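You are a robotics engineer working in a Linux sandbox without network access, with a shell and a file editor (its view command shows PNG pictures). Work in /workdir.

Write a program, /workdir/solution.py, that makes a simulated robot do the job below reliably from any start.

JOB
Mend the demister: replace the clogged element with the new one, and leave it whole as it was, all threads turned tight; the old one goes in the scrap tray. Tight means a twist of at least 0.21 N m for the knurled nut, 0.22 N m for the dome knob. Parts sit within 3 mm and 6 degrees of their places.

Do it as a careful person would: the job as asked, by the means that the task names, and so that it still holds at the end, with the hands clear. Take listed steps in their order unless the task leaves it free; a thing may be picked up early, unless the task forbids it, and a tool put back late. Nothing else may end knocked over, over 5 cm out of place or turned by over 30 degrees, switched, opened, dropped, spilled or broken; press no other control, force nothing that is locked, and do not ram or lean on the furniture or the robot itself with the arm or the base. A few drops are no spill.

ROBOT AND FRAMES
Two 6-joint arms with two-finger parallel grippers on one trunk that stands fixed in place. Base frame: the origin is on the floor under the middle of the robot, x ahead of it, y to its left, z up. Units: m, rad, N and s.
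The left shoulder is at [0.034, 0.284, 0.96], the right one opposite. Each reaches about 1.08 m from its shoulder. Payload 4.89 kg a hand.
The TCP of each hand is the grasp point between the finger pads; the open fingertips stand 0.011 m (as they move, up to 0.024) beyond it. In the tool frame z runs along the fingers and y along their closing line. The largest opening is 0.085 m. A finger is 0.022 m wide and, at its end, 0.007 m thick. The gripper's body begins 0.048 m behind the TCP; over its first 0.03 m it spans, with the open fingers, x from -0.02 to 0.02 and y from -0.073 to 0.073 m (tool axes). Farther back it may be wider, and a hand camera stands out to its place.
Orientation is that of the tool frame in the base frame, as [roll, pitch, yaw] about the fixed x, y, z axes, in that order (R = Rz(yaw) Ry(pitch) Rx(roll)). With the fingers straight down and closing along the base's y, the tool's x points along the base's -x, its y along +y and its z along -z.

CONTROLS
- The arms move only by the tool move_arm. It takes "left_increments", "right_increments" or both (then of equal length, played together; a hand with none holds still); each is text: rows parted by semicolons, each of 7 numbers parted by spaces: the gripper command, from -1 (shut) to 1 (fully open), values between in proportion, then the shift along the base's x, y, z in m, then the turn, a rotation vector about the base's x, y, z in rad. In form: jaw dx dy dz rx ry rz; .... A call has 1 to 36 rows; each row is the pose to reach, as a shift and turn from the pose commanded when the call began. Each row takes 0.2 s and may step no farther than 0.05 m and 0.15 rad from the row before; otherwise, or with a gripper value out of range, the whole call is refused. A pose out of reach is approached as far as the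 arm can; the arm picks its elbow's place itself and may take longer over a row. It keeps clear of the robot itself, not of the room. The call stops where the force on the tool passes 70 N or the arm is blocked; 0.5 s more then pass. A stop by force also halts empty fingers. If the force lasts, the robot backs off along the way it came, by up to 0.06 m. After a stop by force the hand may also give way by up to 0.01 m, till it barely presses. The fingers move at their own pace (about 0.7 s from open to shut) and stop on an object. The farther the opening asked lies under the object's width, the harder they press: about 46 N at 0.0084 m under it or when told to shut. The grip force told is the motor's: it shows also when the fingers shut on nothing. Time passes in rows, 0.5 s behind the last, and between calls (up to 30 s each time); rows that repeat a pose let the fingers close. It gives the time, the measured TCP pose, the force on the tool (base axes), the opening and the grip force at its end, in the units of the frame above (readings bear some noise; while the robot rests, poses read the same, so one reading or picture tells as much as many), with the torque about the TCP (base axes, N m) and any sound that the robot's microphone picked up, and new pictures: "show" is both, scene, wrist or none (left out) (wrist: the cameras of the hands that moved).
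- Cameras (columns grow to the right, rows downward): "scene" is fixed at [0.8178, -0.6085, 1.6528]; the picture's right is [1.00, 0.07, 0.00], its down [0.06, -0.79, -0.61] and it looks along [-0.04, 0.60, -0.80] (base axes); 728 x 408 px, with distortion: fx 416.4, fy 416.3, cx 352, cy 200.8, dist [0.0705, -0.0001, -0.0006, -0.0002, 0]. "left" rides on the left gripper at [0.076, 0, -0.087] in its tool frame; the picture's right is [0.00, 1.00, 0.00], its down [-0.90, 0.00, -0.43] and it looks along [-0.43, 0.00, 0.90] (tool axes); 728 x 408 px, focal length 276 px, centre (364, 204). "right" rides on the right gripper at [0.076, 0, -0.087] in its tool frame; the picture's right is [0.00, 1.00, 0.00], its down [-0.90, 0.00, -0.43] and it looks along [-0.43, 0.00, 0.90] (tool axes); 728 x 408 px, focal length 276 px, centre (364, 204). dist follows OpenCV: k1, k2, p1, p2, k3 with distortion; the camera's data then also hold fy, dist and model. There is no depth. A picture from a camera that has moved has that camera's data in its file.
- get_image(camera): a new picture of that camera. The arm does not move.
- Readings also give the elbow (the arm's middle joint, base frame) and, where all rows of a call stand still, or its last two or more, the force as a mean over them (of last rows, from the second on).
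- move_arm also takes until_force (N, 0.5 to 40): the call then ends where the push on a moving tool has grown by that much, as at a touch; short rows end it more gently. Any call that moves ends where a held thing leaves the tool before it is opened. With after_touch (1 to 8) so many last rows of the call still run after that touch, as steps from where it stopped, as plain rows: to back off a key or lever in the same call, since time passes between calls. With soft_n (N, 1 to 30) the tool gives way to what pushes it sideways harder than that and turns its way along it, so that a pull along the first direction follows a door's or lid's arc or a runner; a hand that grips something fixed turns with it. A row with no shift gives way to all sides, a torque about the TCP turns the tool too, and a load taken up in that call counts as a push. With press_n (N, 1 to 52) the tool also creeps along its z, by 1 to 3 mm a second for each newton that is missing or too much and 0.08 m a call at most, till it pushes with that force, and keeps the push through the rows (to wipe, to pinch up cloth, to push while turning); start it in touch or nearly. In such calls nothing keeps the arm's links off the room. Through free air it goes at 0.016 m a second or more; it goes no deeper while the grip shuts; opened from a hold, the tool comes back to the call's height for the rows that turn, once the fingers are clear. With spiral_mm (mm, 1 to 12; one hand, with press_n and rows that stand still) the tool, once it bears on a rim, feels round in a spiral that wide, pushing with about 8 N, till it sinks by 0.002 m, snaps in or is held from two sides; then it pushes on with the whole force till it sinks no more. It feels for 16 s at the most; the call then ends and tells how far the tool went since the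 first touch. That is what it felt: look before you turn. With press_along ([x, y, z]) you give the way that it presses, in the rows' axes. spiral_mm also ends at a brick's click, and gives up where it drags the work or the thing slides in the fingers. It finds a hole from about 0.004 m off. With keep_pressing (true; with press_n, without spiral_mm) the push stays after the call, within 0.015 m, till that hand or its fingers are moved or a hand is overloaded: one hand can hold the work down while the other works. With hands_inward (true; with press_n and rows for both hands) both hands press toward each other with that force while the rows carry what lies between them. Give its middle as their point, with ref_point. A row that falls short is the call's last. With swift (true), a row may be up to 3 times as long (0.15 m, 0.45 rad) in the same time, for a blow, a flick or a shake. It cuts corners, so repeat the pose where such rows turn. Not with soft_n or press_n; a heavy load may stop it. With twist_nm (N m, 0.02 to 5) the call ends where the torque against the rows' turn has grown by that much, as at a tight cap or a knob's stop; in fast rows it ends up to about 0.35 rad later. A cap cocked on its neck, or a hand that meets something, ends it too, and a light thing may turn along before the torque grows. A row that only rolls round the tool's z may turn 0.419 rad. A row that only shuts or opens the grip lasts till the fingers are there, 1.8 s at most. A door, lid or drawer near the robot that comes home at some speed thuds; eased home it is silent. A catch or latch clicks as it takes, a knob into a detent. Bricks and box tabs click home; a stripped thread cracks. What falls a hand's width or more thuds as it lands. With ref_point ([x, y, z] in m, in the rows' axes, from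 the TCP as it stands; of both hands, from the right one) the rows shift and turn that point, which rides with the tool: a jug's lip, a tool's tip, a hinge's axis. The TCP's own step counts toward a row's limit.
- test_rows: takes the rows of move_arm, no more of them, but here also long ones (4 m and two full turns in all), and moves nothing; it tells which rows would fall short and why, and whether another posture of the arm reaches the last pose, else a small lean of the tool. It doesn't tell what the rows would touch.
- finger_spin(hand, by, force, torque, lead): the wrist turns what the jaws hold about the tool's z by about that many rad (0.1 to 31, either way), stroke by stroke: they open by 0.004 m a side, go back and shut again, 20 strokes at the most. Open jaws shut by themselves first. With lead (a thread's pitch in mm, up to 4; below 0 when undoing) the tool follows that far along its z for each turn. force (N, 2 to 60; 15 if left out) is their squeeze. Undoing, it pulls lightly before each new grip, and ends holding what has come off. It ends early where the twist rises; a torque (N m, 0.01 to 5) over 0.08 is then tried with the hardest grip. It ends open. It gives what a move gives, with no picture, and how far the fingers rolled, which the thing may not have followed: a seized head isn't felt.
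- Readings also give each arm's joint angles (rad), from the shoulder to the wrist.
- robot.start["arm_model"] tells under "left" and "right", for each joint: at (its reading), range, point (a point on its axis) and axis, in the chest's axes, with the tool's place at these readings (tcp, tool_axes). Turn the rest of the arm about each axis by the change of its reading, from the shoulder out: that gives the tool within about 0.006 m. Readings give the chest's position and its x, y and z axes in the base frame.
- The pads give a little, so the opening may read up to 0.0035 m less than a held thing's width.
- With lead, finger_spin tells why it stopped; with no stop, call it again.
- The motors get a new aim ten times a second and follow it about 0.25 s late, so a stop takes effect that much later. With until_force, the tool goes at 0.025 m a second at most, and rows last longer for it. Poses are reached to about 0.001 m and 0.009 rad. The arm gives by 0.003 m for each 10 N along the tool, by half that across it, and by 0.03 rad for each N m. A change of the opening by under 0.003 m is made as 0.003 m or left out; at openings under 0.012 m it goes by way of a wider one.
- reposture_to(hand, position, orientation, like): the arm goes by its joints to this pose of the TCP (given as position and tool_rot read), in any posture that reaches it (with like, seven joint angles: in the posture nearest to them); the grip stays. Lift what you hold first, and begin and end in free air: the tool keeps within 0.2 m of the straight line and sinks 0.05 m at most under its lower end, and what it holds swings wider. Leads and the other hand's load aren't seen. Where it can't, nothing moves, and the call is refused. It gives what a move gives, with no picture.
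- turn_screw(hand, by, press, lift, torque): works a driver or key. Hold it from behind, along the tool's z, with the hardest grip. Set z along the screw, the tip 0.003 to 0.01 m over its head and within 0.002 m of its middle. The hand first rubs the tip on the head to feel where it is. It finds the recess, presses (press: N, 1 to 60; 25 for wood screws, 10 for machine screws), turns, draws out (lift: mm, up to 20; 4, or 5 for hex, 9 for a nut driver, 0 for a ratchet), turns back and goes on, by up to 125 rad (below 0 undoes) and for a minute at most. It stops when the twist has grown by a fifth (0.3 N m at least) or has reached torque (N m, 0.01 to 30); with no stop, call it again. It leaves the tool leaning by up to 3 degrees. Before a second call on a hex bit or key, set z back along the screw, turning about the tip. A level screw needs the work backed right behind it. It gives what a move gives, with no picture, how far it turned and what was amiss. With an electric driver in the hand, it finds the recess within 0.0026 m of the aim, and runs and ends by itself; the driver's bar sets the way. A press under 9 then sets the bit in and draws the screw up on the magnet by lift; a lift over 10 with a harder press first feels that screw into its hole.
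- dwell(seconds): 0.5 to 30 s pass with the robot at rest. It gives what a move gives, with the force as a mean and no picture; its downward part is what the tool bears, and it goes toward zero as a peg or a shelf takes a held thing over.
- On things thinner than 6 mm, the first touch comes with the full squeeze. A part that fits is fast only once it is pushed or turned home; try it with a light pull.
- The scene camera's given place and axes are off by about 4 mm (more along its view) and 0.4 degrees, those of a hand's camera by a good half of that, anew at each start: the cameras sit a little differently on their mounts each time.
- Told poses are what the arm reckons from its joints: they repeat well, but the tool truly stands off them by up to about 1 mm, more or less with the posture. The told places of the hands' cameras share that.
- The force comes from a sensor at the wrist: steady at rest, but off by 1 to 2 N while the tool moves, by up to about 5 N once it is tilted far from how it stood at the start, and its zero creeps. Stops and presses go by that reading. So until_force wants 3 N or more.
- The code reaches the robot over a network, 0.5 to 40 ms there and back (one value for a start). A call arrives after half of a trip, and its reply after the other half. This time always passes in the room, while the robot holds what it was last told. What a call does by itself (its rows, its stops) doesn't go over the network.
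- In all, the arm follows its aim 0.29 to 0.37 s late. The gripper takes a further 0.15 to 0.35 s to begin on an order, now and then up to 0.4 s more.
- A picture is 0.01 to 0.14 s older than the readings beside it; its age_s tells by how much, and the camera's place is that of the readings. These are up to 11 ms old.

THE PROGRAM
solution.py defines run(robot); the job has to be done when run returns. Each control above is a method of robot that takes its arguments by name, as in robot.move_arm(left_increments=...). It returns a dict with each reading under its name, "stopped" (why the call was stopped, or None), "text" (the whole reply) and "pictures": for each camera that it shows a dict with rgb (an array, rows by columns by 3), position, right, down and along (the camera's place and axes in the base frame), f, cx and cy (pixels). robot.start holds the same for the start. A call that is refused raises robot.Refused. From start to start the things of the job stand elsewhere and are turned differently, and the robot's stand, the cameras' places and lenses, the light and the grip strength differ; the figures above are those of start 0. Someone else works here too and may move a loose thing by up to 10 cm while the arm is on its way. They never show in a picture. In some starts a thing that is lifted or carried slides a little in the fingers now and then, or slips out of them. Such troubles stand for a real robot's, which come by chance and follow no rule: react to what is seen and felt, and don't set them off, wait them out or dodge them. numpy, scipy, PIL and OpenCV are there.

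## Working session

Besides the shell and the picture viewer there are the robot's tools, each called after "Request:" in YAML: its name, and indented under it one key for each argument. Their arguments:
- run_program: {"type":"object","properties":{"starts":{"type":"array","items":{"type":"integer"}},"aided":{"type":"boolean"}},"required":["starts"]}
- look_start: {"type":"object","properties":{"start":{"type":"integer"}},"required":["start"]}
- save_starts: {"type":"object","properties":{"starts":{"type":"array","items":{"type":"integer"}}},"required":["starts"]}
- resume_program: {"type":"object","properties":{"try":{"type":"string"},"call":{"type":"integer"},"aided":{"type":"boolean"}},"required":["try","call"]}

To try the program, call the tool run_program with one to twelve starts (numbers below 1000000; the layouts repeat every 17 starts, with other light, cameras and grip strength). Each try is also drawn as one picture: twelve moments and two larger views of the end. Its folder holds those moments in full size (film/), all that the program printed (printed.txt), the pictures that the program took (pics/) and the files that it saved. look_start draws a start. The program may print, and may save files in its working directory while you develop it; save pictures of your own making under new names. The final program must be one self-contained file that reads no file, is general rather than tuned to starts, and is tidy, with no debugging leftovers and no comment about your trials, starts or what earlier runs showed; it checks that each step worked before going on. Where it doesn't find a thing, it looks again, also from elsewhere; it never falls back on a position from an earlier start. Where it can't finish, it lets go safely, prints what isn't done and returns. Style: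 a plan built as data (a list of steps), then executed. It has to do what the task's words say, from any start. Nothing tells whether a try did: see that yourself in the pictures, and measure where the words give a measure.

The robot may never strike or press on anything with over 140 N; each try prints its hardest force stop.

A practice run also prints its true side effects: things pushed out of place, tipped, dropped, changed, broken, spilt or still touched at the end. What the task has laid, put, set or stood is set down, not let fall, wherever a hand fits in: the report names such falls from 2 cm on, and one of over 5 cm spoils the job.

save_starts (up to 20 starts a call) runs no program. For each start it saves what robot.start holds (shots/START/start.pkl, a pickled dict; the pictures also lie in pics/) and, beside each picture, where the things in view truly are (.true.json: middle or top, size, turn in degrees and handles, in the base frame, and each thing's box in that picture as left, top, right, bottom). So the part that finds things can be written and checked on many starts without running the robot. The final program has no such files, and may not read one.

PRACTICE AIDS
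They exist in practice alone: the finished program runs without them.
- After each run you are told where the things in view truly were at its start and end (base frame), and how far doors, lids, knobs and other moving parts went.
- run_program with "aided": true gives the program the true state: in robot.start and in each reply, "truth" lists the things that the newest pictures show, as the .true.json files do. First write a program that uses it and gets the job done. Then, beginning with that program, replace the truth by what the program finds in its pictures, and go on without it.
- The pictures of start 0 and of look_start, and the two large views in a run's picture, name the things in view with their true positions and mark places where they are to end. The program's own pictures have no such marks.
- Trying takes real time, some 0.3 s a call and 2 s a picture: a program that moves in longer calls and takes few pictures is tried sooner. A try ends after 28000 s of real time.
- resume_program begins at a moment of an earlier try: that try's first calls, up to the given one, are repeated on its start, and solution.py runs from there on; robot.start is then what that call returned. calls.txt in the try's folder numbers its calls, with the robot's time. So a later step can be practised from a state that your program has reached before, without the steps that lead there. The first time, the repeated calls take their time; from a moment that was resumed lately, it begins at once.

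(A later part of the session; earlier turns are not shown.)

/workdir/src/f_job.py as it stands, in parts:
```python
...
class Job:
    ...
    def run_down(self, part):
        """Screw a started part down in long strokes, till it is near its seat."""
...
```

Request:
run_program:
  starts: [85,87,89,92,95,96,98,100,101,103,105,107]
  aided: true

```text
start 85: the program ran to its end; ended at 684 s after 324 calls; force stops 0; side effects: none; picture: runs/017_start85/film.png
truly, at the start (base frame, m): element middle [0.864, -0.068, 0.762], turned 41.0 degrees; filter dome middle [0.764, -0.085, 0.818], turned -45.0 degrees; dome knob middle [0.764, -0.085, 0.878], turned -45.0 degrees; scrap tray top [0.874, -0.232, 0.744], turned -60.0 degrees; fire hose cabinet right door middle [0.533, 0.526, 1.1], turned to 0.0 degrees (shut 0.0, open 100.0)
truly, at the end (base frame, m): element middle [0.764, -0.085, 0.79], turned 28.0 degrees; filter dome middle [0.764, -0.085, 0.818], turned -45.0 degrees; dome knob middle [0.764, -0.085, 0.878], turned 27.0 degrees; clogged element middle [0.875, -0.234, 0.766], turned -81.0 degrees; scrap tray top [0.874, -0.232, 0.744], turned -60.0 degrees; fire hose cabinet right door middle [0.533, 0.526, 1.1], turned to 0.0 degrees (shut 0.0, open 100.0); scrap tray middle [0.874, -0.232, 0.755], turned -60.0 degrees
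truly, parts that move: fire hose cabinet right door turns from 0 (shut) to 100 (open) degrees: 0 at the start, 0 to 0 on the way, 0 at the end
Done: draw the left arm back.
Done: find the demister.
Done: measure the demister.
Done: find the new element and the tray.
Done: unscrew the dome knob.
Done: lift the dome off.
Done: unscrew the knurled nut.
Done: lift the clamp plate off.
Done: put the clogged element in the scrap tray.
Done: fit the new element.
Done: fit the clamp plate.
Done: screw the knurled nut tight.
Done: fit the dome.
Done: screw the dome knob tight.
Done: stand clear.

start 87: the program ran to its end; ended at 682 s after 321 calls; force stops 0; side effects: none; picture: runs/017_start87/film.png
truly, at the start (base frame, m): element middle [0.755, -0.217, 0.762], turned 129.0 degrees; filter dome middle [0.764, -0.085, 0.818], turned -45.0 degrees; dome knob middle [0.764, -0.085, 0.878], turned -45.0 degrees; scrap tray top [0.955, -0.123, 0.744], turned -59.0 degrees; fire hose cabinet right door middle [0.533, 0.526, 1.1], turned to 0.0 degrees (shut 0.0, open 100.0)
truly, at the end (base frame, m): element middle [0.764, -0.084, 0.79], turned 113.0 degrees; filter dome middle [0.763, -0.084, 0.818], turned -45.0 degrees; dome knob middle [0.764, -0.085, 0.878], turned 77.0 degrees; clogged element middle [0.951, -0.12, 0.766], turned -48.0 degrees; scrap tray top [0.956, -0.123, 0.744], turned -59.0 degrees; fire hose cabinet right door middle [0.533, 0.526, 1.1], turned to 0.0 degrees (shut 0.0, open 100.0); scrap tray middle [0.956, -0.123, 0.755], turned -59.0 degrees
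truly, parts that move: fire hose cabinet right door turns from 0 (shut) to 100 (open) degrees: 0 at the start, 0 to 0 on the way, 0 at the end; blue mailer left inner wall turns from 90 (shut) to 0 (open) degrees: 0 at the start, 0 to 0 on the way, 0 at the end
Done: draw the left arm back.
Done: find the demister.
Done: measure the demister.
Done: find the new element and the tray.
Done: unscrew the dome knob.
Done: lift the dome off.
Done: unscrew the knurled nut.
Done: lift the clamp plate off.
Done: put the clogged element in the scrap tray.
Done: fit the new element.
Done: fit the clamp plate.
Done: screw the knurled nut tight.
Done: fit the dome.
Done: screw the dome knob tight.
Done: stand clear.

start 89: the program ran to its end; ended at 672 s after 331 calls; force stops 0; side effects: none; picture: runs/017_start89/film.png
truly, at the start (base frame, m): element middle [0.645, -0.217, 0.762], turned 14.0 degrees; filter dome middle [0.764, -0.156, 0.818], turned -45.0 degrees; dome knob middle [0.764, -0.156, 0.878], turned -45.0 degrees; scrap tray top [0.856, -0.298, 0.744], turned 117.0 degrees; fire hose cabinet right door middle [0.533, 0.455, 1.1], turned to 0.0 degrees (shut 0.0, open 100.0); scrap tray middle [0.856, -0.298, 0.755], turned 117.0 degrees
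truly, at the end (base frame, m): element middle [0.763, -0.156, 0.79], turned 13.0 degrees; filter dome middle [0.763, -0.156, 0.818], turned -45.0 degrees; dome knob middle [0.764, -0.156, 0.878], turned 9.0 degrees; clogged element middle [0.864, -0.3, 0.766], turned -82.0 degrees; scrap tray top [0.856, -0.297, 0.744], turned 117.0 degrees; fire hose cabinet right door middle [0.533, 0.455, 1.1], turned to 0.0 degrees (shut 0.0, open 100.0); scrap tray middle [0.856, -0.297, 0.755], turned 117.0 degrees; demister leaflet middle [1.005, -0.093, 0.873], turned -29.0 degrees
truly, parts that move: fire hose cabinet right door turns from 0 (shut) to 100 (open) degrees: 0 at the start, 0 to 0 on the way, 0 at the end
Done: draw the left arm back.
Done: find the demister.
Done: measure the demister.
Done: find the new element and the tray.
Done: unscrew the dome knob.
Done: lift the dome off.
The knurled nut: it slipped out of the fingers; looking for it.
Done: unscrew the knurled nut.
Done: lift the clamp plate off.
Done: put the clogged element in the scrap tray.
Done: fit the new element.
Done: fit the clamp plate.
Done: screw the knurled nut tight.
Done: fit the dome.
Done: screw the dome knob tight.
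Done: stand clear.

start 92: the program ran to its end; ended at 662 s after 319 calls; force stops 0; side effects: none; picture: runs/017_start92/film.png
truly, at the start (base frame, m): element middle [0.698, -0.165, 0.762], turned -166.0 degrees; filter dome middle [0.799, -0.12, 0.818], turned -45.0 degrees; dome knob middle [0.799, -0.12, 0.878], turned -45.0 degrees; scrap tray top [0.918, -0.348, 0.744], turned -35.0 degrees; fire hose cabinet right door middle [0.569, 0.491, 1.1], turned to 0.0 degrees (shut 0.0, open 100.0)
truly, at the end (base frame, m): element middle [0.799, -0.12, 0.79], turned -159.0 degrees; filter dome middle [0.8, -0.12, 0.818], turned -53.0 degrees; dome knob middle [0.799, -0.12, 0.878], turned 105.0 degrees; clogged element middle [0.918, -0.346, 0.766], turned -68.0 degrees; scrap tray top [0.919, -0.348, 0.744], turned -35.0 degrees; fire hose cabinet right door middle [0.569, 0.491, 1.1], turned to 0.0 degrees (shut 0.0, open 100.0); demister leaflet middle [0.993, 0.018, 0.873], turned -65.0 degrees; scrap tray middle [0.919, -0.348, 0.755], turned -35.0 degrees
truly, parts that move: fire hose cabinet right door turns from 0 (shut) to 100 (open) degrees: 0 at the start, 0 to 0 on the way, 0 at the end; blue mailer left inner wall turns from 90 (shut) to 0 (open) degrees: 0 at the start, 0 to 0 on the way, 0 at the end; blue mailer left wall top turns from 90 (shut) to 0 (open) degrees: 0 at the start, 0 to 0 on the way, 0 at the end
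Done: draw the left arm back.
Done: find the demister.
Done: measure the demister.
Done: find the new element and the tray.
Done: unscrew the dome knob.
Done: lift the dome off.
Done: unscrew the knurled nut.
Done: lift the clamp plate off.
Done: put the clogged element in the scrap tray.
Done: fit the new element.
Done: fit the clamp plate.
Done: screw the knurled nut tight.
Done: fit the dome.
Done: screw the dome knob tight.
Done: stand clear.

start 95: the program ran to its end; ended at 675 s after 297 calls; force stops 0; side effects: none; picture: runs/017_start95/film.png
truly, at the start (base frame, m): element middle [0.829, -0.29, 0.762], turned 121.0 degrees; filter dome middle [0.834, -0.085, 0.818], turned -45.0 degrees; dome knob middle [0.834, -0.085, 0.878], turned -45.0 degrees; scrap tray top [0.974, -0.232, 0.744], turned 139.0 degrees; fire hose cabinet right door middle [0.604, 0.526, 1.1], turned to 0.0 degrees (shut 0.0, open 100.0)
truly, at the end (base frame, m): element middle [0.834, -0.085, 0.79], turned 137.0 degrees; filter dome middle [0.833, -0.085, 0.818], turned -47.0 degrees; dome knob middle [0.834, -0.085, 0.881], turned 98.0 degrees; clogged element middle [0.975, -0.241, 0.766], turned -59.0 degrees; scrap tray top [0.974, -0.232, 0.744], turned 139.0 degrees; scrap tray middle [0.974, -0.232, 0.755], turned 139.0 degrees; demister leaflet middle [1.043, 0.113, 0.873], turned -58.0 degrees; fire hose cabinet right door middle [0.604, 0.526, 1.1], turned to 0.0 degrees (shut 0.0, open 100.0)
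truly, parts that move: fire hose cabinet right door turns from 0 (shut) to 100 (open) degrees: 0 at the start, 0 to 0 on the way, 0 at the end
Done: draw the left arm back.
Done: find the demister.
Done: measure the demister.
Done: find the new element and the tray.
Done: unscrew the dome knob.
Done: lift the dome off.
Done: unscrew the knurled nut.
Done: lift the clamp plate off.
Done: put the clogged element in the scrap tray.
Done: fit the new element.
Done: fit the clamp plate.
Done: screw the knurled nut tight.
Done: fit the dome.
Stopped: the dome knob does not come to its seat. Not done: screw the dome knob tight; stand clear.

start 96: the program ran to its end; ended at 686 s after 321 calls; force stops 0; side effects: none; picture: runs/017_start96/film.png
truly, at the start (base frame, m): element middle [0.681, -0.291, 0.762], turned 56.0 degrees; filter dome middle [0.764, -0.226, 0.818], turned -45.0 degrees; dome knob middle [0.764, -0.226, 0.878], turned -45.0 degrees; scrap tray top [0.867, -0.434, 0.744], turned -108.0 degrees; fire hose cabinet right door middle [0.533, 0.385, 1.1], turned to 0.0 degrees (shut 0.0, open 100.0)
truly, at the end (base frame, m): element middle [0.764, -0.227, 0.79], turned 41.0 degrees; filter dome middle [0.764, -0.227, 0.818], turned -45.0 degrees; dome knob middle [0.764, -0.226, 0.878], turned 2.0 degrees; clogged element middle [0.866, -0.434, 0.766], turned -9.0 degrees; scrap tray top [0.867, -0.434, 0.744], turned -108.0 degrees; fire hose cabinet right door middle [0.533, 0.385, 1.1], turned to 0.0 degrees (shut 0.0, open 100.0); demister leaflet middle [0.958, -0.092, 0.873], turned -59.0 degrees; scrap tray middle [0.867, -0.434, 0.755], turned -108.0 degrees
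truly, parts that move: fire hose cabinet right door turns from 0 (shut) to 100 (open) degrees: 0 at the start, 0 to 0 on the way, 0 at the end; blue mailer left inner wall turns from 90 (shut) to 0 (open) degrees: 0 at the start, 0 to 0 on the way, 0 at the end
Done: draw the left arm back.
Done: find the demister.
Done: measure the demister.
Done: find the new element and the tray.
Done: unscrew the dome knob.
Done: lift the dome off.
Done: unscrew the knurled nut.
Done: lift the clamp plate off.
Done: put the clogged element in the scrap tray.
Done: fit the new element.
Done: fit the clamp plate.
Done: screw the knurled nut tight.
Done: fit the dome.
Done: screw the dome knob tight.
Done: stand clear.

start 98: the program ran to its end; ended at 706 s after 326 calls; force stops 0; side effects: none; picture: runs/017_start98/film.png
truly, at the start (base frame, m): element middle [0.896, -0.037, 0.762], turned -156.0 degrees; filter dome middle [0.764, -0.085, 0.818], turned -45.0 degrees; dome knob middle [0.764, -0.085, 0.878], turned -45.0 degrees; scrap tray top [0.929, -0.245, 0.744], turned 77.0 degrees
truly, at the end (base frame, m): element middle [0.764, -0.084, 0.79], turned -162.0 degrees; filter dome middle [0.765, -0.085, 0.818], turned -45.0 degrees; dome knob middle [0.764, -0.085, 0.878], turned -8.0 degrees; clogged element middle [0.925, -0.243, 0.766], turned -22.0 degrees; scrap tray top [0.929, -0.245, 0.744], turned 77.0 degrees; fire hose cabinet right door middle [0.533, 0.526, 1.1], turned to 0.0 degrees (shut 0.0, open 100.0); scrap tray middle [0.929, -0.245, 0.755], turned 77.0 degrees
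truly, parts that move: fire hose cabinet right door turns from 0 (shut) to 100 (open) degrees: 0 at the start, 0 to 0 on the way, 0 at the end; blue mailer left inner wall turns from 90 (shut) to 0 (open) degrees: 0 at the start, 0 to 0 on the way, 0 at the end
Done: draw the left arm back.
Done: find the demister.
Done: measure the demister.
Done: find the new element and the tray.
Done: unscrew the dome knob.
Done: lift the dome off.
Done: unscrew the knurled nut.
Done: lift the clamp plate off.
Done: put the clogged element in the scrap tray.
Done: fit the new element.
Done: fit the clamp plate.
Done: screw the knurled nut tight.
Done: fit the dome.
Done: screw the dome knob tight.
Done: stand clear.

start 100: the program ran to its end; ended at 668 s after 320 calls; force stops 0; side effects: none; picture: runs/017_start100/film.png
truly, at the start (base frame, m): element middle [0.811, -0.348, 0.762], turned -167.0 degrees; filter dome middle [0.728, -0.191, 0.818], turned -45.0 degrees; dome knob middle [0.728, -0.191, 0.878], turned -45.0 degrees; scrap tray top [0.958, -0.411, 0.744], turned -62.0 degrees; fire hose cabinet right door middle [0.498, 0.42, 1.1], turned to 0.0 degrees (shut 0.0, open 100.0)
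truly, at the end (base frame, m): element middle [0.729, -0.191, 0.79], turned -153.0 degrees; filter dome middle [0.729, -0.19, 0.818], turned -45.0 degrees; dome knob middle [0.728, -0.191, 0.878], turned 21.0 degrees; clogged element middle [0.961, -0.409, 0.766], turned -60.0 degrees; scrap tray top [0.958, -0.411, 0.744], turned -62.0 degrees; fire hose cabinet right door middle [0.498, 0.42, 1.1], turned to 0.0 degrees (shut 0.0, open 100.0)
truly, parts that move: fire hose cabinet right door turns from 0 (shut) to 100 (open) degrees: 0 at the start, 0 to 0 on the way, 0 at the end; blue mailer left inner wall turns from 90 (shut) to 0 (open) degrees: 0 at the start, 0 to 0 on the way, 0 at the end; blue mailer left wall top turns from 90 (shut) to 0 (open) degrees: 0 at the start, 0 to 0 on the way, 0 at the end; blue mailer left outer wall turns from 90 (shut) to 0 (open) degrees: -0 at the start, -0 to -0 on the way, -0 at the end; blue mailer left front ear turns from 90 (shut) to 0 (open) degrees: -0 at the start, -0 to -0 on the way, -0 at the end
Done: draw the left arm back.
Done: find the demister.
Done: measure the demister.
Done: find the new element and the tray.
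Done: unscrew the dome knob.
Done: lift the dome off.
Done: unscrew the knurled nut.
Done: lift the clamp plate off.
Done: put the clogged element in the scrap tray.
Done: fit the new element.
Done: fit the clamp plate.
Done: screw the knurled nut tight.
Done: fit the dome.
Done: screw the dome knob tight.
Done: stand clear.

start 101: the program ran to its end; ended at 693 s after 320 calls; force stops 0; side effects: none; picture: runs/017_start101/film.png
truly, at the start (base frame, m): element middle [0.83, -0.208, 0.762], turned 17.0 degrees; filter dome middle [0.799, -0.049, 0.818], turned -45.0 degrees; dome knob middle [0.799, -0.049, 0.878], turned -45.0 degrees; scrap tray top [0.999, -0.286, 0.744], turned -27.0 degrees
truly, at the end (base frame, m): element middle [0.799, -0.05, 0.79], turned 21.0 degrees; filter dome middle [0.798, -0.05, 0.818], turned -45.0 degrees; dome knob middle [0.799, -0.049, 0.878], turned -11.0 degrees; clogged element middle [1.002, -0.289, 0.766], turned -21.0 degrees; scrap tray top [1.0, -0.285, 0.744], turned -27.0 degrees; fire hose cabinet right door middle [0.568, 0.561, 1.1], turned to 0.0 degrees (shut 0.0, open 100.0)
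truly, parts that move: fire hose cabinet right door turns from 0 (shut) to 100 (open) degrees: 0 at the start, 0 to 0 on the way, 0 at the end; blue mailer left inner wall turns from 90 (shut) to 0 (open) degrees: 0 at the start, 0 to 0 on the way, 0 at the end; blue mailer left wall top turns from 90 (shut) to 0 (open) degrees: 0 at the start, 0 to 0 on the way, 0 at the end; blue mailer left outer wall turns from 90 (shut) to 0 (open) degrees: -0 at the start, -0 to -0 on the way, -0 at the end; blue mailer left back ear turns from 90 (shut) to 0 (open) degrees: 0 at the start, 0 to 0 on the way, 0 at the end; blue mailer left front ear turns from 90 (shut) to 0 (open) degrees: -0 at the start, -0 to -0 on the way, -0 at the end
Done: draw the left arm back.
Done: find the demister.
Done: measure the demister.
Done: find the new element and the tray.
Done: unscrew the dome knob.
Done: lift the dome off.
Done: unscrew the knurled nut.
Done: lift the clamp plate off.
Done: put the clogged element in the scrap tray.
Done: fit the new element.
Done: fit the clamp plate.
Done: screw the knurled nut tight.
Done: fit the dome.
Done: screw the dome knob tight.
Done: stand clear.

start 103: the program ran to its end; ended at 696 s after 334 calls; force stops 0; side effects: none; picture: runs/017_start103/film.png
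truly, at the start (base frame, m): element middle [0.742, -0.385, 0.762], turned -164.0 degrees; filter dome middle [0.728, -0.191, 0.818], turned -45.0 degrees; dome knob middle [0.728, -0.191, 0.878], turned -45.0 degrees; scrap tray top [0.947, -0.336, 0.744], turned -63.0 degrees; fire hose cabinet right door middle [0.498, 0.42, 1.1], turned to 0.0 degrees (shut 0.0, open 100.0)
truly, at the end (base frame, m): element middle [0.728, -0.191, 0.79], turned -148.0 degrees; filter dome middle [0.729, -0.191, 0.818], turned -44.0 degrees; dome knob middle [0.728, -0.191, 0.878], turned -70.0 degrees; clogged element middle [0.946, -0.334, 0.766], turned -82.0 degrees; scrap tray top [0.947, -0.336, 0.744], turned -63.0 degrees; fire hose cabinet right door middle [0.498, 0.42, 1.1], turned to 0.0 degrees (shut 0.0, open 100.0)
truly, parts that move: fire hose cabinet right door turns from 0 (shut) to 100 (open) degrees: 0 at the start, 0 to 0 on the way, 0 at the end; blue mailer left inner wall turns from 90 (shut) to 0 (open) degrees: 0 at the start, 0 to 0 on the way, 0 at the end; blue mailer left wall top turns from 90 (shut) to 0 (open) degrees: 0 at the start, 0 to 0 on the way, 0 at the end
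Done: draw the left arm back.
Done: find the demister.
Done: measure the demister.
Done: find the new element and the tray.
Done: unscrew the dome knob.
Done: lift the dome off.
Done: unscrew the knurled nut.
Done: lift the clamp plate off.
Done: put the clogged element in the scrap tray.
Done: fit the new element.
Done: fit the clamp plate.
Done: screw the knurled nut tight.
The dome: it slipped out of the fingers; looking for it.
Done: fit the dome.
Done: screw the dome knob tight.
Done: stand clear.

start 105: the program ran to its end; ended at 682 s after 324 calls; force stops 0; side effects: none; picture: runs/017_start105/film.png
truly, at the start (base frame, m): element middle [0.813, -0.215, 0.762], turned 21.0 degrees; filter dome middle [0.764, -0.085, 0.818], turned -45.0 degrees; dome knob middle [0.764, -0.085, 0.878], turned -45.0 degrees; scrap tray top [0.926, -0.364, 0.744], turned -38.0 degrees; fire hose cabinet right door middle [0.533, 0.526, 1.1], turned to 0.0 degrees (shut 0.0, open 100.0)
truly, at the end (base frame, m): element middle [0.764, -0.085, 0.79], turned 28.0 degrees; filter dome middle [0.763, -0.084, 0.818], turned -38.0 degrees; dome knob middle [0.764, -0.085, 0.878], turned 71.0 degrees; clogged element middle [0.926, -0.365, 0.766], turned -69.0 degrees; scrap tray top [0.926, -0.364, 0.744], turned -38.0 degrees; fire hose cabinet right door middle [0.533, 0.526, 1.1], turned to 0.0 degrees (shut 0.0, open 100.0)
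truly, parts that move: fire hose cabinet right door turns from 0 (shut) to 100 (open) degrees: 0 at the start, 0 to 0 on the way, 0 at the end; blue mailer left inner wall turns from 90 (shut) to 0 (open) degrees: 0 at the start, 0 to 0 on the way, 0 at the end; blue mailer left wall top turns from 90 (shut) to 0 (open) degrees: 0 at the start, 0 to 0 on the way, 0 at the end; blue mailer left outer wall turns from 90 (shut) to 0 (open) degrees: -0 at the start, -0 to -0 on the way, -0 at the end; blue mailer left front ear turns from 90 (shut) to 0 (open) degrees: -0 at the start, -0 to -0 on the way, -0 at the end; blue mailer left back ear turns from 90 (shut) to 0 (open) degrees: 0 at the start, 0 to 0 on the way, 0 at the end
Done: draw the left arm back.
Done: find the demister.
Done: measure the demister.
Done: find the new element and the tray.
Done: unscrew the dome knob.
Done: lift the dome off.
Done: unscrew the knurled nut.
Done: lift the clamp plate off.
Done: put the clogged element in the scrap tray.
Done: fit the new element.
Done: fit the clamp plate.
Done: screw the knurled nut tight.
Done: fit the dome.
Done: screw the dome knob tight.
Done: stand clear.

start 107: the program ran to its end; ended at 653 s after 318 calls; force stops 0; side effects: none; picture: runs/017_start107/film.png
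truly, at the start (base frame, m): element middle [0.657, -0.131, 0.762], turned -56.0 degrees; filter dome middle [0.764, -0.085, 0.818], turned -45.0 degrees; dome knob middle [0.764, -0.085, 0.878], turned -45.0 degrees; scrap tray top [1.0, -0.226, 0.744], turned 123.0 degrees
truly, at the end (base frame, m): element middle [0.763, -0.085, 0.79], turned -71.0 degrees; filter dome middle [0.763, -0.085, 0.818], turned -45.0 degrees; dome knob middle [0.764, -0.085, 0.878], turned 22.0 degrees; clogged element middle [0.996, -0.224, 0.766], turned -47.0 degrees; scrap tray top [1.0, -0.226, 0.744], turned 123.0 degrees; fire hose cabinet right door middle [0.533, 0.526, 1.1], turned to 0.0 degrees (shut 0.0, open 100.0)
truly, parts that move: fire hose cabinet right door turns from 0 (shut) to 100 (open) degrees: 0 at the start, 0 to 0 on the way, 0 at the end; blue mailer left inner wall turns from 90 (shut) to 0 (open) degrees: 0 at the start, 0 to 0 on the way, 0 at the end; blue mailer left wall top turns from 90 (shut) to 0 (open) degrees: 0 at the start, 0 to 0 on the way, 0 at the end
Done: draw the left arm back.
Done: find the demister.
Done: measure the demister.
Done: find the new element and the tray.
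Done: unscrew the dome knob.
Done: lift the dome off.
Done: unscrew the knurled nut.
Done: lift the clamp plate off.
Done: put the clogged element in the scrap tray.
Done: fit the new element.
Done: fit the clamp plate.
Done: screw the knurled nut tight.
Done: fit the dome.
Done: screw the dome knob tight.
Done: stand clear.
```

```bash
cd /workdir && sed -n '/==== STEP 13/,$p' runs/017_start95/log.txt | cut -c1-330
```

```text
==== STEP 13 screw the dome knob tight call 269
#270 t530 rt1139 move<travel<reach_for<take  p[0.6929, -0.0702, 0.8171] q6 0.98 F[-0.5, 0.7, 0.1] Tz 0.02 w 0.0526 g0 
#271 PIC right look<reach_for<take<transfer | 
       best_place [ 0.6933 -0.0704  0.7393] 0.82
       fit foot [ 0.6936 -0.0705  0.7393] axis [0. 0. 1.] support 0.90
#272 t532 rt1143 feel<reach_for<take<transfer {'until_force': 5.0} p[0.6932, -0.0701, 0.767] q6 0.98 F[-1.2, 0.7, 0.4] Tz 0.03 w 0.0526 g0 
#273 PIC right look<reach_for<take<transfer | 
       best_place [ 0.6936 -0.0705  0.7393] 0.74
       fit foot [ 0.6931 -0.0704  0.7393] axis [0. 0. 1.] support 0.78
#274 t534 rt1148 open<shut<grasp<take  p[0.6933, -0.0701, 0.767] q6 0.98 F[-1.0, 1.0, 0.5] Tz 0.03 w 0.0360 g39 
#275 t536 rt1152 move<take<transfer  p[0.6931, -0.07, 0.928] q6 0.98 F[-0.6, 1.4, -0.9] Tz 0.01 w 0.0360 g40 
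#276 PIC right look<check_hold<take<transfer | dome knob [0.694, -0.07, 0.912] tilt 1 yaw 169.0
       fit foot [ 0.6939 -0.0705  0.9001] axis [-0.0001  0.0001  1.    ] support 0.88
       fit foot [ 0.694  -0.0706  0.9001] axis [-0.0034  0.0026  1.    ] support 0.88
#277 t542 rt1163 move<travel<lower_on_stud<mount_part  p[0.7893, -0.0813, 0.9276] q6 -1.66 F[-1.6, 0.9, -1.2] Tz 0.01 w 0.0360 g39 
#278 t545 rt1169 move<travel<lower_on_stud<mount_part  p[0.8349, -0.0867, 0.9271] q6 -2.90 F[-1.0, 1.0, -0.1] Tz 0.02 w 0.0360 g40 
#279 t546 rt1172 move<lower_on_stud<mount_part<transfer  p[0.8348, -0.0865, 0.9178] q6 -2.90 F[-0.9, 0.6, -0.1] Tz 0.01 w 0.0360 g40 
#280 PIC right look<check_hold<lower_on_stud<mount_part | dome knob [0.834, -0.085, 0.902] tilt 1 yaw 27.0
       fit foot [ 0.8321 -0.0857  0.8894] axis [ 0.0037 -0.001   1.    ] support 0.81
       fit foot [ 0.8326 -0.0857  0.8897] axis [-0.0121 -0.001   0.9999] support 0.81
#281 t547 rt1175 move<lower_on_stud<mount_part<transfer  p[0.8369, -0.0868, 0.9177] q6 -2.90 F[-1.7, 1.5, -0.6] Tz 0.00 w 0.0360 g40 
#282 t548 rt1178 feel<lower_on_stud<mount_part<transfer {'until_force': 4.0} p[0.837, -0.0862, 0.9062] q6 -2.90 F[-1.5, 1.0, 0.1] Tz 0.00 w 0.0360 g40 stopped in row 4 (right hand): the force on the tool changed by as much as was asked; the commanded pose now lies on the row's line, as far along as t
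#283 t566 rt1218 spiral<lower_on_stud<mount_part<transfer {'press_n': 8, 'spiral_mm': 4, 'press_along': [0, 0, -1]} p[0.8355, -0.086, 0.9003] q6 -2.94 F[16.3, 10.6, -1.4] Tz -0.03 w 0.0360 g40 the right tool went since the first touch: [-0.0003, 0.0, -0.0004]
#284 t571 rt1231 roll<start_thread<mount_part<transfer {'press_n': 5, 'twist_nm': 0.15} p[0.835, -0.0856, 0.8986] q6 2.89 F[16.1, 9.0, 4.2] Tz 0.04 w 0.0356 g40 
#285 t572 rt1233 start_thread<mount_part<transfer  p[0.835, -0.0857, 0.8986] q6 2.90 F[16.7, 7.5, -2.4] Tz -0.01 w 0.0356 g40 
#286 t574 rt1237 open<regrip<run_down<mount_part  p[0.835, -0.0857, 0.8986] q6 2.90 F[-0.6, 1.3, -0.4] Tz 0.00 w 0.0464 g0 
#287 t575 rt1239 move<regrip<run_down<mount_part  p[0.8273, -0.0876, 0.8894] q6 2.86 F[-0.7, 0.6, -0.1] Tz 0.01 w 0.0464 g0 
#288 t579 rt1245 roll<regrip<run_down<mount_part  p[0.8275, -0.0874, 0.8898] q6 -2.90 F[-0.4, 0.2, -0.5] Tz 0.00 w 0.0464 g0 
#289 t581 rt1249 open<shut<grasp<regrip  p[0.8276, -0.0863, 0.8905] q6 -2.90 F[0.1, 3.6, 1.8] Tz 0.01 w 0.0356 g40 
#290 t582 rt1252 roll<stroke<run_down<mount_part {'twist_nm': 0.12} p[0.828, -0.0845, 0.8906] q6 -2.67 F[-0.4, 1.8, -0.1] Tz 0.00 w 0.0356 g40 stopped in row 3 (right hand): the torque grew by the amount asked; the commanded pose is now the measured one
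#291 t583 rt1254 open<regrip<run_down<mount_part  p[0.828, -0.0846, 0.8906] q6 -2.68 F[-1.0, 0.9, -0.6] Tz 0.00 w 0.0461 g0 
#292 t584 rt1255 move<regrip<run_down<mount_part  p[0.8339, -0.0865, 0.9002] q6 -2.69 F[-1.0, 0.6, -0.3] Tz -0.01 w 0.0461 g0 
#293 t586 rt1257 roll<regrip<run_down<mount_part  p[0.8341, -0.0864, 0.9002] q6 -1.00 F[-1.7, 0.7, 0.3] Tz 0.00 w 0.0461 g0 
#294 t588 rt1260 open<shut<grasp<regrip  p[0.8342, -0.0865, 0.9003] q6 -1.00 F[-1.2, 0.6, 0.5] Tz 0.00 w 0.0360 g40 
#295 t630 rt1330 spin<<genexpr><tighten<mount_part {'hand': 'right', 'by': 10.0, 'torque': 0.12, 'lead': 1.0} p[0.834, -0.0864, 0.8997] q6 -0.43 F[-0.5, 1.3, -0.1] Tz 0.01 w 0.0536 g0 fingers rolled: 10.001 / strokes: 5
#296 t673 rt1399 spin<<genexpr><tighten<mount_part {'hand': 'right', 'by': 10.0, 'torque': 0.12, 'lead': 1.0} p[0.8337, -0.0864, 0.8989] q6 0.14 F[0.1, 0.5, -0.4] Tz 0.00 w 0.0536 g0 fingers rolled: 10.001 / strokes: 5
#297 t675 rt1402 open<give_up  p[0.8337, -0.0864, 0.8988] q6 0.14 F[-0.2, 0.4, -0.2] Tz 0.00 w 0.0853 g0 
```

```bash
cd /workdir && for s in 89 103; do echo == $s; grep -B9 -A14 "!!!!" runs/017_start$s/log.txt | cut -c1-250; done
```

```text
== 89
#118 t239 rt582 roll<regrip<unscrew<take  p[0.7634, -0.1559, 0.8595] q6 2.90 F[0.2, -0.6, 0.2] Tz -0.01 w 0.0388 g0 
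#119 t240 rt586 open<shut<grasp<regrip  p[0.7633, -0.1557, 0.859] q6 2.90 F[-0.3, 0.8, 0.4] Tz -0.02 w 0.0287 g38 
#120 t244 rt597 roll<stroke<unscrew<take  p[0.7635, -0.1556, 0.8605] q6 -2.90 F[0.3, -0.2, -4.6] Tz 0.00 w 0.0287 g38 
#121 t246 rt601 open<regrip<unscrew<take  p[0.7635, -0.1556, 0.8606] q6 -2.90 F[-0.1, -0.8, 0.3] Tz 0.00 w 0.0388 g0 
#122 t247 rt602 move<regrip<unscrew<take  p[0.7635, -0.1556, 0.8605] q6 -2.90 F[-0.2, -0.3, 0.3] Tz 0.00 w 0.0388 g0 
#123 t251 rt608 roll<regrip<unscrew<take  p[0.7636, -0.1556, 0.8606] q6 2.90 F[0.4, -0.5, 0.2] Tz -0.02 w 0.0388 g0 
#124 t252 rt610 open<shut<grasp<regrip  p[0.7636, -0.1555, 0.8606] q6 2.90 F[0.1, -0.4, 0.9] Tz -0.02 w 0.0287 g38 
#125 t256 rt621 roll<stroke<unscrew<take  p[0.7635, -0.1556, 0.8639] q6 -2.90 F[-0.6, -0.5, -1.1] Tz -0.02 w 0.0287 g38 
#126 t258 rt628 feel<take<transfer {'until_force': 15.0} p[0.7635, -0.1557, 0.9131] q6 -2.90 F[-0.6, -0.7, 0.2] Tz -0.01 w 0.0000 g30 stopped in row 9 (right hand): the held thing left the tool; the commanded pose is now the measured one
!!!! DROPPED ('it slipped out of the fingers',) feel<take<transfer
#127 PIC scene _dropped<feel<take<transfer | clamp plate [0.764, -0.156, 0.819] tilt 0 yaw -44.0; knurled nut [0.764, -0.156, 0.841] tilt 0 yaw -155.0; clogged element [0.764, -0.156, 0.79] tilt 0 yaw -44.0
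#128 PIC right _dropped<feel<take<transfer | 
#129 t260 rt632 open<transfer  p[0.7635, -0.1557, 0.9131] q6 -2.90 F[0.0, -0.5, 0.2] Tz 0.00 w 0.0452 g0 
#130 t261 rt634 move<travel<seek_on_stud<take  p[0.7636, -0.1556, 0.928] q6 -2.90 F[0.3, 0.0, -0.1] Tz -0.02 w 0.0452 g0 
#131 PIC right look<seek_on_stud<take<transfer | 
       best_place [ 0.7653 -0.1557  0.8335] 0.68
       fit foot [ 0.7653 -0.1555  0.8335] axis [0. 0. 1.] support 0.92
#132 t265 rt641 move<travel<reach_for<take  p[0.7651, -0.1552, 0.911] q6 -1.33 F[0.3, -0.4, 0.9] Tz 0.01 w 0.0452 g0 
#133 PIC right look<reach_for<take<transfer | 
       best_place [ 0.7643 -0.1565  0.8335] 0.67
       fit foot [ 0.7645 -0.1561  0.8335] axis [0. 0. 1.] support 0.91
#134 t267 rt647 feel<reach_for<take<transfer {'until_force': 5.0} p[0.7636, -0.1557, 0.8609] q6 -1.33 F[-0.2, -0.5, 1.1] Tz 0.01 w 0.0452 g0 
#135 PIC right look<reach_for<take<transfer | 
       best_place [ 0.7643 -0.1567  0.8335] 0.69
== 103
#260 PIC right look<reach_for<take<transfer | 
       best_place [ 0.6929 -0.0208  0.7404] 0.84
       fit foot [ 0.6926 -0.0206  0.7404] axis [0. 0. 1.] support 0.88
#261 t529 rt1142 feel<reach_for<take<transfer {'until_force': 5.0} p[0.6925, -0.0205, 0.8463] q6 1.96 F[0.3, -0.1, 1.3] Tz 0.01 w 0.0564 g0 
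#262 PIC right look<reach_for<take<transfer | 
       best_place [ 0.6926 -0.0196  0.7404] 0.67
       fit foot [ 0.6928 -0.0202  0.7404] axis [0. 0. 1.] support 0.76
#263 t531 rt1147 open<shut<grasp<take  p[0.6925, -0.0205, 0.8467] q6 1.96 F[-0.9, 0.2, 1.6] Tz 0.02 w 0.0400 g41 
#264 t532 rt1150 move<take<transfer  p[0.6923, -0.0204, 0.9615] q6 1.96 F[-0.7, 0.1, -0.4] Tz 0.00 w 0.0297 g0 stopped in row 6 (right hand): the held thing left the tool; the commanded pose is now the measured one
!!!! DROPPED ('it slipped out of the fingers',) move<take<transfer
#265 PIC scene _dropped<move<take<transfer | filter dome [0.712, -0.011, 0.79] tilt 0 yaw -30.0
#266 PIC right _dropped<move<take<transfer | 
#267 t534 rt1155 open<transfer  p[0.6924, -0.0204, 0.9614] q6 1.96 F[-0.4, -0.1, -1.0] Tz -0.01 w 0.0557 g0 
#268 PIC right look<other_views<seek<take | 
       best_place [ 0.7103 -0.0104  0.7404] 0.89
#269 t536 rt1158 move<travel<reach_for<take  p[0.7104, -0.0107, 0.8964] q6 1.96 F[-0.1, 0.5, 1.2] Tz 0.01 w 0.0557 g0 
#270 PIC right look<reach_for<take<transfer | 
       best_place [ 0.7113 -0.0104  0.7404] 0.82
       fit foot [ 0.7112 -0.0101  0.7404] axis [0. 0. 1.] support 0.86
#271 t539 rt1163 feel<reach_for<take<transfer {'until_force': 5.0} p[0.7107, -0.01, 0.8469] q6 1.96 F[-0.6, 0.4, 0.5] Tz 0.00 w 0.0557 g0 
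#272 PIC right look<reach_for<take<transfer | 
       best_place [ 0.7112 -0.0101  0.7404] 0.71
       fit foot [ 0.7114 -0.0101  0.7404] axis [0. 0. 1.] support 0.76
#273 t541 rt1168 open<shut<grasp<take  p[0.7108, -0.01, 0.8473] q6 1.96 F[-1.8, -0.3, 4.7] Tz 0.00 w 0.0400 g42 
```

```bash
cd /workdir && grep -H "spiral<" runs/01[57]_*/log.txt | cut -c1-330 | sed 's/{.*}//' ; grep -h "roll<start_thread" runs/01[57]_*/log.txt | sed 's/.*F\[/[/; s/ w .*//' | tr '\n' ' '; echo; grep -h "^#[0-9]* t[0-9]* rt[0-9]* start_thread" runs/01[57]_*/log.txt | sed 's/.*F\[/[/; s/ Tz .*//' | tr '\n' ' '; echo; grep -c "stroke<run_down.*stopped" runs/01[57]_*/log.txt | tr '\n' ' '
```

```text
runs/015_start51/log.txt:#186 t371 rt788 spiral<lower_on_stud<mount_part<transfer  p[0.7615, -0.0845, 0.8051] q6 2.96 F[5.7, 2.9, 7.7] Tz -0.03 w 0.0517 g34 the right tool went since the first touch: [-0.0014, 0.0001, 0.0]
runs/015_start51/log.txt:#203 t399 rt859 spiral<lower_on_stud<mount_part<transfer  p[0.7616, -0.083, 0.8415] q6 2.83 F[-0.2, -1.3, 1.0] Tz -0.01 w 0.0228 g34 the right tool went since the first touch: [-0.0011, 0.001, -0.0004] / stopped in row 2 (right hand): it sank and b
runs/015_start51/log.txt:#270 t550 rt1207 spiral<lower_on_stud<mount_part<transfer  p[0.762, -0.0841, 0.874] q6 1.70 F[0.9, 0.7, -2.0] Tz -0.02 w 0.0395 g34 the right tool went since the first touch: [-0.0023, -0.0007, 0.0] / stopped in row 2 (right hand): it sank and bear
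runs/015_start51/log.txt:#287 t592 rt1312 spiral<lower_on_stud<mount_part<transfer  p[0.7635, -0.0835, 0.9017] q6 -2.90 F[-15.2, -8.7, 10.0] Tz 0.02 w 0.0350 g34 the right tool went since the first touch: [0.0001, 0.0001, -0.0003]
runs/015_start52/log.txt:#201 t389 rt821 spiral<lower_on_stud<mount_part<transfer  p[0.7292, -0.1906, 0.8408] q6 -2.61 F[0.0, 0.0, 2.2] Tz 0.05 w 0.0220 g36 the right tool went since the first touch: [0.001, -0.0007, -0.0243] / stopped in row 2 (right hand): it sank and be
runs/015_start54/log.txt:#199 t377 rt791 spiral<lower_on_stud<mount_part<transfer  p[0.7634, -0.0839, 0.8407] q6 2.89 F[-0.9, -0.8, 0.5] Tz 0.02 w 0.0220 g41 the right tool went since the first touch: [0.0012, 0.0005, -0.0001] / stopped in row 2 (right hand): it sank and b
runs/015_start55/log.txt:#186 t369 rt784 spiral<lower_on_stud<mount_part<transfer  p[0.7642, -0.1562, 0.8056] q6 -2.83 F[-0.2, 2.3, 0.7] Tz -0.03 w 0.0511 g44 the right tool went since the first touch: [-0.0004, -0.0014, 0.0001] / stopped in row 2 (right hand): it sank and
runs/015_start55/log.txt:#205 t401 rt864 spiral<lower_on_stud<mount_part<transfer  p[0.7624, -0.1573, 0.8418] q6 -0.49 F[1.4, 0.4, 1.6] Tz 0.02 w 0.0237 g44 the right tool went since the first touch: [-0.0011, -0.0014, -0.0002] / stopped in row 2 (right hand): it sank and 
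runs/015_start56/log.txt:#207 t406 rt858 spiral<lower_on_stud<mount_part<transfer  p[0.762, -0.0871, 0.8042] q6 2.89 F[2.1, 0.0, 2.2] Tz 0.22 w 0.0516 g45 the right tool went since the first touch: [-0.0008, -0.0015, 0.0002] / stopped in row 2 (right hand): it sank and bea
runs/015_start56/log.txt:#225 t433 rt922 spiral<lower_on_stud<mount_part<transfer  p[0.7634, -0.0852, 0.8399] q6 1.06 F[0.7, -0.1, 0.5] Tz 0.02 w 0.0236 g46 the right tool went since the first touch: [-0.0006, 0.0, -0.0236] / stopped in row 2 (right hand): it sank and bear
runs/015_start56/log.txt:#307 t618 rt1349 spiral<lower_on_stud<mount_part<transfer  p[0.7636, -0.0855, 0.9004] q6 -2.90 F[1.7, 0.2, 1.7] Tz -0.01 w 0.0352 g45 the right tool went since the first touch: [-0.0012, -0.0005, -0.0055] / stopped in row 2 (right hand): it sank an
runs/015_start57/log.txt:#199 t377 rt808 spiral<lower_on_stud<mount_part<transfer  p[0.7304, -0.1188, 0.8413] q6 2.86 F[-1.5, -0.6, 0.5] Tz 0.00 w 0.0224 g46 the right tool went since the first touch: [0.0011, 0.0011, 0.0] / stopped in row 2 (right hand): it sank and bears
runs/015_start60/log.txt:#182 t350 rt799 spiral<lower_on_stud<mount_part<transfer  p[0.7639, -0.155, 0.8049] q6 2.92 F[0.2, 2.9, -0.3] Tz -0.22 w 0.0517 g42 the right tool went since the first touch: [-0.0007, -0.0013, 0.0001] / stopped in row 2 (right hand): it sank and b
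runs/015_start60/log.txt:#200 t381 rt872 spiral<lower_on_stud<mount_part<transfer  p[0.7617, -0.1555, 0.8414] q6 -0.35 F[0.5, 0.2, 0.9] Tz 0.02 w 0.0220 g44 the right tool went since the first touch: [-0.0008, -0.0007, -0.024] / stopped in row 2 (right hand): it sank and b
runs/015_start60/log.txt:#283 t555 rt1308 spiral<lower_on_stud<mount_part<transfer  p[0.7625, -0.1551, 0.8993] q6 -2.90 F[0.7, -0.2, 1.1] Tz 0.00 w 0.0350 g41 the right tool went since the first touch: [-0.001, -0.0008, -0.0055] / stopped in row 2 (right hand): it sank and
runs/015_start63/log.txt:#185 t361 rt827 spiral<lower_on_stud<mount_part<transfer  p[0.8007, -0.1202, 0.8052] q6 -2.93 F[0.9, -1.1, -0.3] Tz -0.02 w 0.0508 g38 the right tool went since the first touch: [0.0013, -0.0001, 0.0] / stopped in row 2 (right hand): it sank and be
runs/015_start64/log.txt:#198 t393 rt847 spiral<lower_on_stud<mount_part<transfer  p[0.7651, -0.0841, 0.8408] q6 2.90 F[-6.9, -0.3, 8.8] Tz 0.06 w 0.0220 g44 the right tool went since the first touch: [0.0003, 0.0012, -0.0002]
runs/017_start100/log.txt:#186 t370 rt857 spiral<lower_on_stud<mount_part<transfer  p[0.7278, -0.1904, 0.8053] q6 -2.85 F[-10.4, -5.3, 10.2] Tz -0.03 w 0.0516 g40 the right tool went since the first touch: [-0.0001, 0.0004, 0.0]
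runs/017_start100/log.txt:#283 t561 rt1269 spiral<lower_on_stud<mount_part<transfer  p[0.7284, -0.191, 0.9016] q6 -2.90 F[0.0, 0.1, 1.4] Tz 0.01 w 0.0356 g40 the right tool went since the first touch: [-0.0008, -0.0007, -0.0052] / stopped in row 2 (right hand): it sank and
runs/017_start101/log.txt:#182 t371 rt893 spiral<lower_on_stud<mount_part<transfer  p[0.8022, -0.0486, 0.8044] q6 2.92 F[1.4, 0.8, 5.6] Tz -0.01 w 0.0508 g36 the right tool went since the first touch: [0.0021, 0.0009, 0.0]
runs/017_start101/log.txt:#199 t396 rt957 spiral<lower_on_stud<mount_part<transfer  p[0.8003, -0.0495, 0.8412] q6 2.78 F[0.3, 0.3, 1.5] Tz 0.00 w 0.0235 g38 the right tool went since the first touch: [0.0015, 0.0011, -0.0666] / stopped in row 2 (right hand): it sank and be
runs/017_start101/log.txt:#218 t435 rt1043 spiral<lower_on_stud<mount_part<transfer  p[0.8016, -0.0502, 0.8596] q6 -2.90 F[0.5, -1.0, 1.5] Tz -0.02 w 0.0288 g38 the right tool went since the first touch: [0.0011, 0.0006, -0.0033] / stopped in row 2 (right hand): it sank an
runs/017_start103/log.txt:#184 t372 rt827 spiral<lower_on_stud<mount_part<transfer  p[0.727, -0.1909, 0.8055] q6 -2.86 F[7.5, 4.1, 5.7] Tz 0.07 w 0.0513 g42 the right tool went since the first touch: [-0.0015, -0.0004, 0.0]
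runs/017_start105/log.txt:#187 t358 rt809 spiral<lower_on_stud<mount_part<transfer  p[0.7655, -0.083, 0.805] q6 2.89 F[-1.3, -1.9, -0.3] Tz 0.04 w 0.0515 g42 the right tool went since the first touch: [0.0004, 0.0009, 0.0002] / stopped in row 2 (right hand): it sank and be
runs/017_start105/log.txt:#204 t397 rt922 spiral<lower_on_stud<mount_part<transfer  p[0.7641, -0.0845, 0.84] q6 2.91 F[0.0, 2.0, 7.5] Tz -0.02 w 0.0220 g43 the right tool went since the first touch: [0.0002, 0.0, -0.0008]
runs/017_start105/log.txt:#287 t575 rt1280 spiral<lower_on_stud<mount_part<transfer  p[0.7624, -0.085, 0.902] q6 -2.89 F[0.2, -1.3, 1.3] Tz 0.01 w 0.0360 g43 the right tool went since the first touch: [-0.0003, 0.0, 0.0] / stopped in row 2 (right hand): it sank and bears a
runs/017_start107/log.txt:#199 t369 rt826 spiral<lower_on_stud<mount_part<transfer  p[0.7633, -0.0844, 0.8407] q6 2.77 F[-0.7, -0.8, 0.9] Tz 0.01 w 0.0223 g41 the right tool went since the first touch: [0.0008, 0.001, -0.0238] / stopped in row 2 (right hand): it sank and b
runs/017_start85/log.txt:#205 t403 rt970 spiral<lower_on_stud<mount_part<transfer  p[0.7618, -0.0854, 0.8413] q6 0.55 F[-1.7, 0.9, 1.1] Tz 0.01 w 0.0224 g36 the right tool went since the first touch: [-0.0025, 0.0002, -0.0004] / stopped in row 2 (right hand): it sank and b
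runs/017_start87/log.txt:#184 t368 rt889 spiral<lower_on_stud<mount_part<transfer  p[0.7651, -0.0836, 0.8055] q6 2.89 F[-11.1, -10.3, 8.1] Tz -0.07 w 0.0515 g41 the right tool went since the first touch: [0.0016, 0.0002, 0.0001]
runs/017_start87/log.txt:#219 t428 rt1035 spiral<lower_on_stud<mount_part<transfer  p[0.7639, -0.0845, 0.8615] q6 -2.91 F[1.1, 0.1, 1.4] Tz 0.02 w 0.0288 g42 the right tool went since the first touch: [0.0013, -0.0004, -0.0032] / stopped in row 2 (right hand): it sank and 
runs/017_start92/log.txt:#265 t526 rt1173 spiral<lower_on_stud<mount_part<transfer  p[0.7996, -0.1193, 0.8738] q6 1.66 F[0.3, 1.2, -2.1] Tz 0.02 w 0.0400 g44 the right tool went since the first touch: [0.0001, 0.0002, -0.0058] / stopped in row 2 (right hand): it sank and b
runs/017_start92/log.txt:#282 t555 rt1236 spiral<lower_on_stud<mount_part<transfer  p[0.7985, -0.1184, 0.9004] q6 -2.90 F[0.6, 1.3, 2.0] Tz -0.01 w 0.0355 g46 the right tool went since the first touch: [-0.0012, -0.0007, -0.0057] / stopped in row 2 (right hand): it sank an
runs/017_start95/log.txt:#183 t349 rt767 spiral<lower_on_stud<mount_part<transfer  p[0.8325, -0.0868, 0.8045] q6 -2.90 F[-0.6, 0.6, 1.4] Tz -0.01 w 0.0504 g40 the right tool went since the first touch: [-0.0014, -0.0004, 0.0001] / stopped in row 2 (right hand): it sank and
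runs/017_start95/log.txt:#201 t382 rt850 spiral<lower_on_stud<mount_part<transfer  p[0.8325, -0.0865, 0.8401] q6 0.26 F[0.4, 1.6, 0.4] Tz 0.00 w 0.0223 g39 the right tool went since the first touch: [-0.0016, -0.0004, -0.0004] / stopped in row 2 (right hand): it sank and b
runs/017_start95/log.txt:#283 t566 rt1218 spiral<lower_on_stud<mount_part<transfer  p[0.8355, -0.086, 0.9003] q6 -2.94 F[16.3, 10.6, -1.4] Tz -0.03 w 0.0360 g40 the right tool went since the first touch: [-0.0003, 0.0, -0.0004]
runs/017_start96/log.txt:#200 t386 rt863 spiral<lower_on_stud<mount_part<transfer  p[0.767, -0.2257, 0.8421] q6 2.83 F[0.7, 0.9, 0.5] Tz 0.00 w 0.0220 g42 the right tool went since the first touch: [0.0024, 0.0009, -0.0002] / stopped in row 2 (right hand): it sank and bear
runs/017_start96/log.txt:#284 t572 rt1232 spiral<lower_on_stud<mount_part<transfer  p[0.7651, -0.2267, 0.903] q6 -2.88 F[-0.3, -0.5, 1.0] Tz 0.04 w 0.0356 g42 the right tool went since the first touch: [-0.0003, 0.0, 0.0] / stopped in row 2 (right hand): it sank and bears 
runs/017_start98/log.txt:#190 t392 rt882 spiral<lower_on_stud<mount_part<transfer  p[0.7629, -0.0855, 0.8043] q6 2.87 F[-0.4, -7.2, 7.4] Tz 0.06 w 0.0504 g43 the right tool went since the first touch: [-0.0001, 0.0006, 0.0001]
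runs/017_start98/log.txt:#289 t593 rt1293 spiral<lower_on_stud<mount_part<transfer  p[0.7655, -0.0855, 0.9003] q6 -2.90 F[-0.6, 0.1, 1.5] Tz 0.02 w 0.0352 g43 the right tool went since the first touch: [-0.0008, -0.0002, -0.0052] / stopped in row 2 (right hand): it sank an
[-4.5, -1.2, 1.9] Tz 0.02 [-14.8, -7.5, 3.6] Tz 0.02 [-1.0, -0.8, 3.9] Tz 0.07 [-0.7, -2.1, 4.1] Tz 0.05 [0.4, -2.2, 4.6] Tz 0.03 [1.1, -1.3, 3.8] Tz 0.05 [1.5, -2.7, 3.3] Tz 0.04 [-0.1, -0.9, 4.5] Tz 0.03 [-2.8, -4.0, 4.5] Tz 0.05 [0.8, -0.4, 4.2] Tz 0.04 [-0.7, 0.7, 3.5] Tz 0.03 [-0.4, 1.9, 4.6] Tz 0.05 [1.0, 7.5, 2.6] Tz 0.03 [1.0, 3.6, 4.1] Tz 0.04 [-3.3, -2.0, 3.3] Tz 0.03 [-0.1, -1.2, 4.0] Tz 0.03 [2.7, -2.0, 4.7] Tz 0.02 [-0.2, -0.1, 4.3] Tz 0.01 [-5.1, -1.4, 4.2] Tz 0.03 [-0.4, 1.4, 3.6] Tz 0.04 [0.1, 1.3, 3.0] Tz 0.03 [-1.1, -2.8, 4.1] Tz 0.04 [-4.7, -1.2, 4.6] Tz 0.03 [-1.3, -0.1, 4.5] Tz 0.04 [-6.3, -1.7, 3.8] Tz 0.01 [3.6, 1.1, 4.2] Tz 0.02 [-6.3, -0.8, 4.6] Tz 0.03 [-6.3, 0.4, 4.3] Tz 0.03 [1.9, -0.4, 3.6] Tz 0.04 [-0.7, 0.1, 6.9] Tz 0.03 [0.9, 0.1, 3.4] Tz 0.03 [2.1, 0.9, 5.4] Tz 0.05 [-1.3, -0.7, 3.6] Tz 0.03 [-1.2, 0.7, 5.9] Tz 0.03 [-0.8, -0.6, 4.5] Tz 0.01 [1.5, -1.3, 4.9] Tz 0.01 [-0.2, -3.4, 4.8] Tz 0.02 [-0.5, -2.6, 4.8] Tz 0.02 [-2.9, -4.2, 4.0] Tz 0.04 [0.1, 1.5, 4.4] Tz 0.04 [-3.7, 2.9, 3.3] Tz 0.02 [16.1, 9.0, 4.2] Tz 0.04 [-1.4, 1.9, 2.6] Tz 0.06 [-1.1, 1.2, 4.6] Tz 0.04 [-4.9, -0.8, 4.1] Tz 0.03 [-2.2, 1.8, 2.7] Tz 0.02 
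[-2.9, -0.3, -6.1] [-13.6, -6.6, -1.7] [-0.1, 0.4, -6.9] [1.7, -1.8, -3.4] [2.1, -1.5, -3.3] [2.9, -1.3, -1.8] [3.1, -2.4, -4.7] [0.6, -0.4, -4.7] [-1.3, -3.2, -3.0] [1.2, 0.1, -5.3] [0.4, 3.1, -4.5] [-0.5, -0.9, -5.2] [3.1, 6.5, -2.7] [2.2, 4.2, -2.6] [-2.0, -1.6, -2.9] [0.6, 1.8, -5.1] [4.8, -1.1, -2.9] [0.6, 0.0, -4.6] [-1.3, -0.2, -4.9] [0.7, 2.8, -3.4] [4.6, 2.6, -5.1] [-0.1, -3.4, -1.6] [-3.2, -0.2, -3.2] [-0.3, 0.3, -2.4] [-5.0, -0.9, -3.2] [4.9, 1.2, -2.7] [-4.4, 0.1, -3.7] [-4.5, 1.1, -3.8] [3.6, 0.0, -3.6] [0.6, 0.0, -1.8] [2.8, 0.9, -4.4] [3.9, 1.3, -2.4] [-0.2, -0.6, -5.8] [0.5, 1.4, -1.4] [0.1, 0.0, -5.0] [1.2, 0.6, -2.0] [2.6, -3.3, -2.6] [1.8, -2.7, -2.8] [-1.4, -3.8, -3.3] [0.5, 1.9, -5.0] [0.7, 4.4, -4.4] [16.7, 7.5, -2.4] [0.6, 3.1, -5.2] [0.1, 3.4, -3.2] [-3.5, 0.4, -3.1] [1.0, 4.1, -3.0] 
runs/015_start51/log.txt:0 runs/015_start52/log.txt:0 runs/015_start54/log.txt:0 runs/015_start55/log.txt:0 runs/015_start56/log.txt:0 runs/015_start57/log.txt:0 runs/015_start58/log.txt:0 runs/015_start59/log.txt:0 runs/015_start60/log.txt:0 runs/015_start63/log.txt:0 runs/015_start64/log.txt:0 runs/015_start65/log.txt:0 runs/017_start100/log.txt:0 runs/017_start101/log.txt:0 runs/017_start103/log.txt:0 runs/017_start105/log.txt:0 runs/017_start107/log.txt:0 runs/017_start85/log.txt:0 runs/017_start87/log.txt:0 runs/017_start89/log.txt:0 runs/017_start92/log.txt:0 runs/017_start95/log.txt:1 runs/017_start96/log.txt:0 runs/017_start98/log.txt:0 
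```

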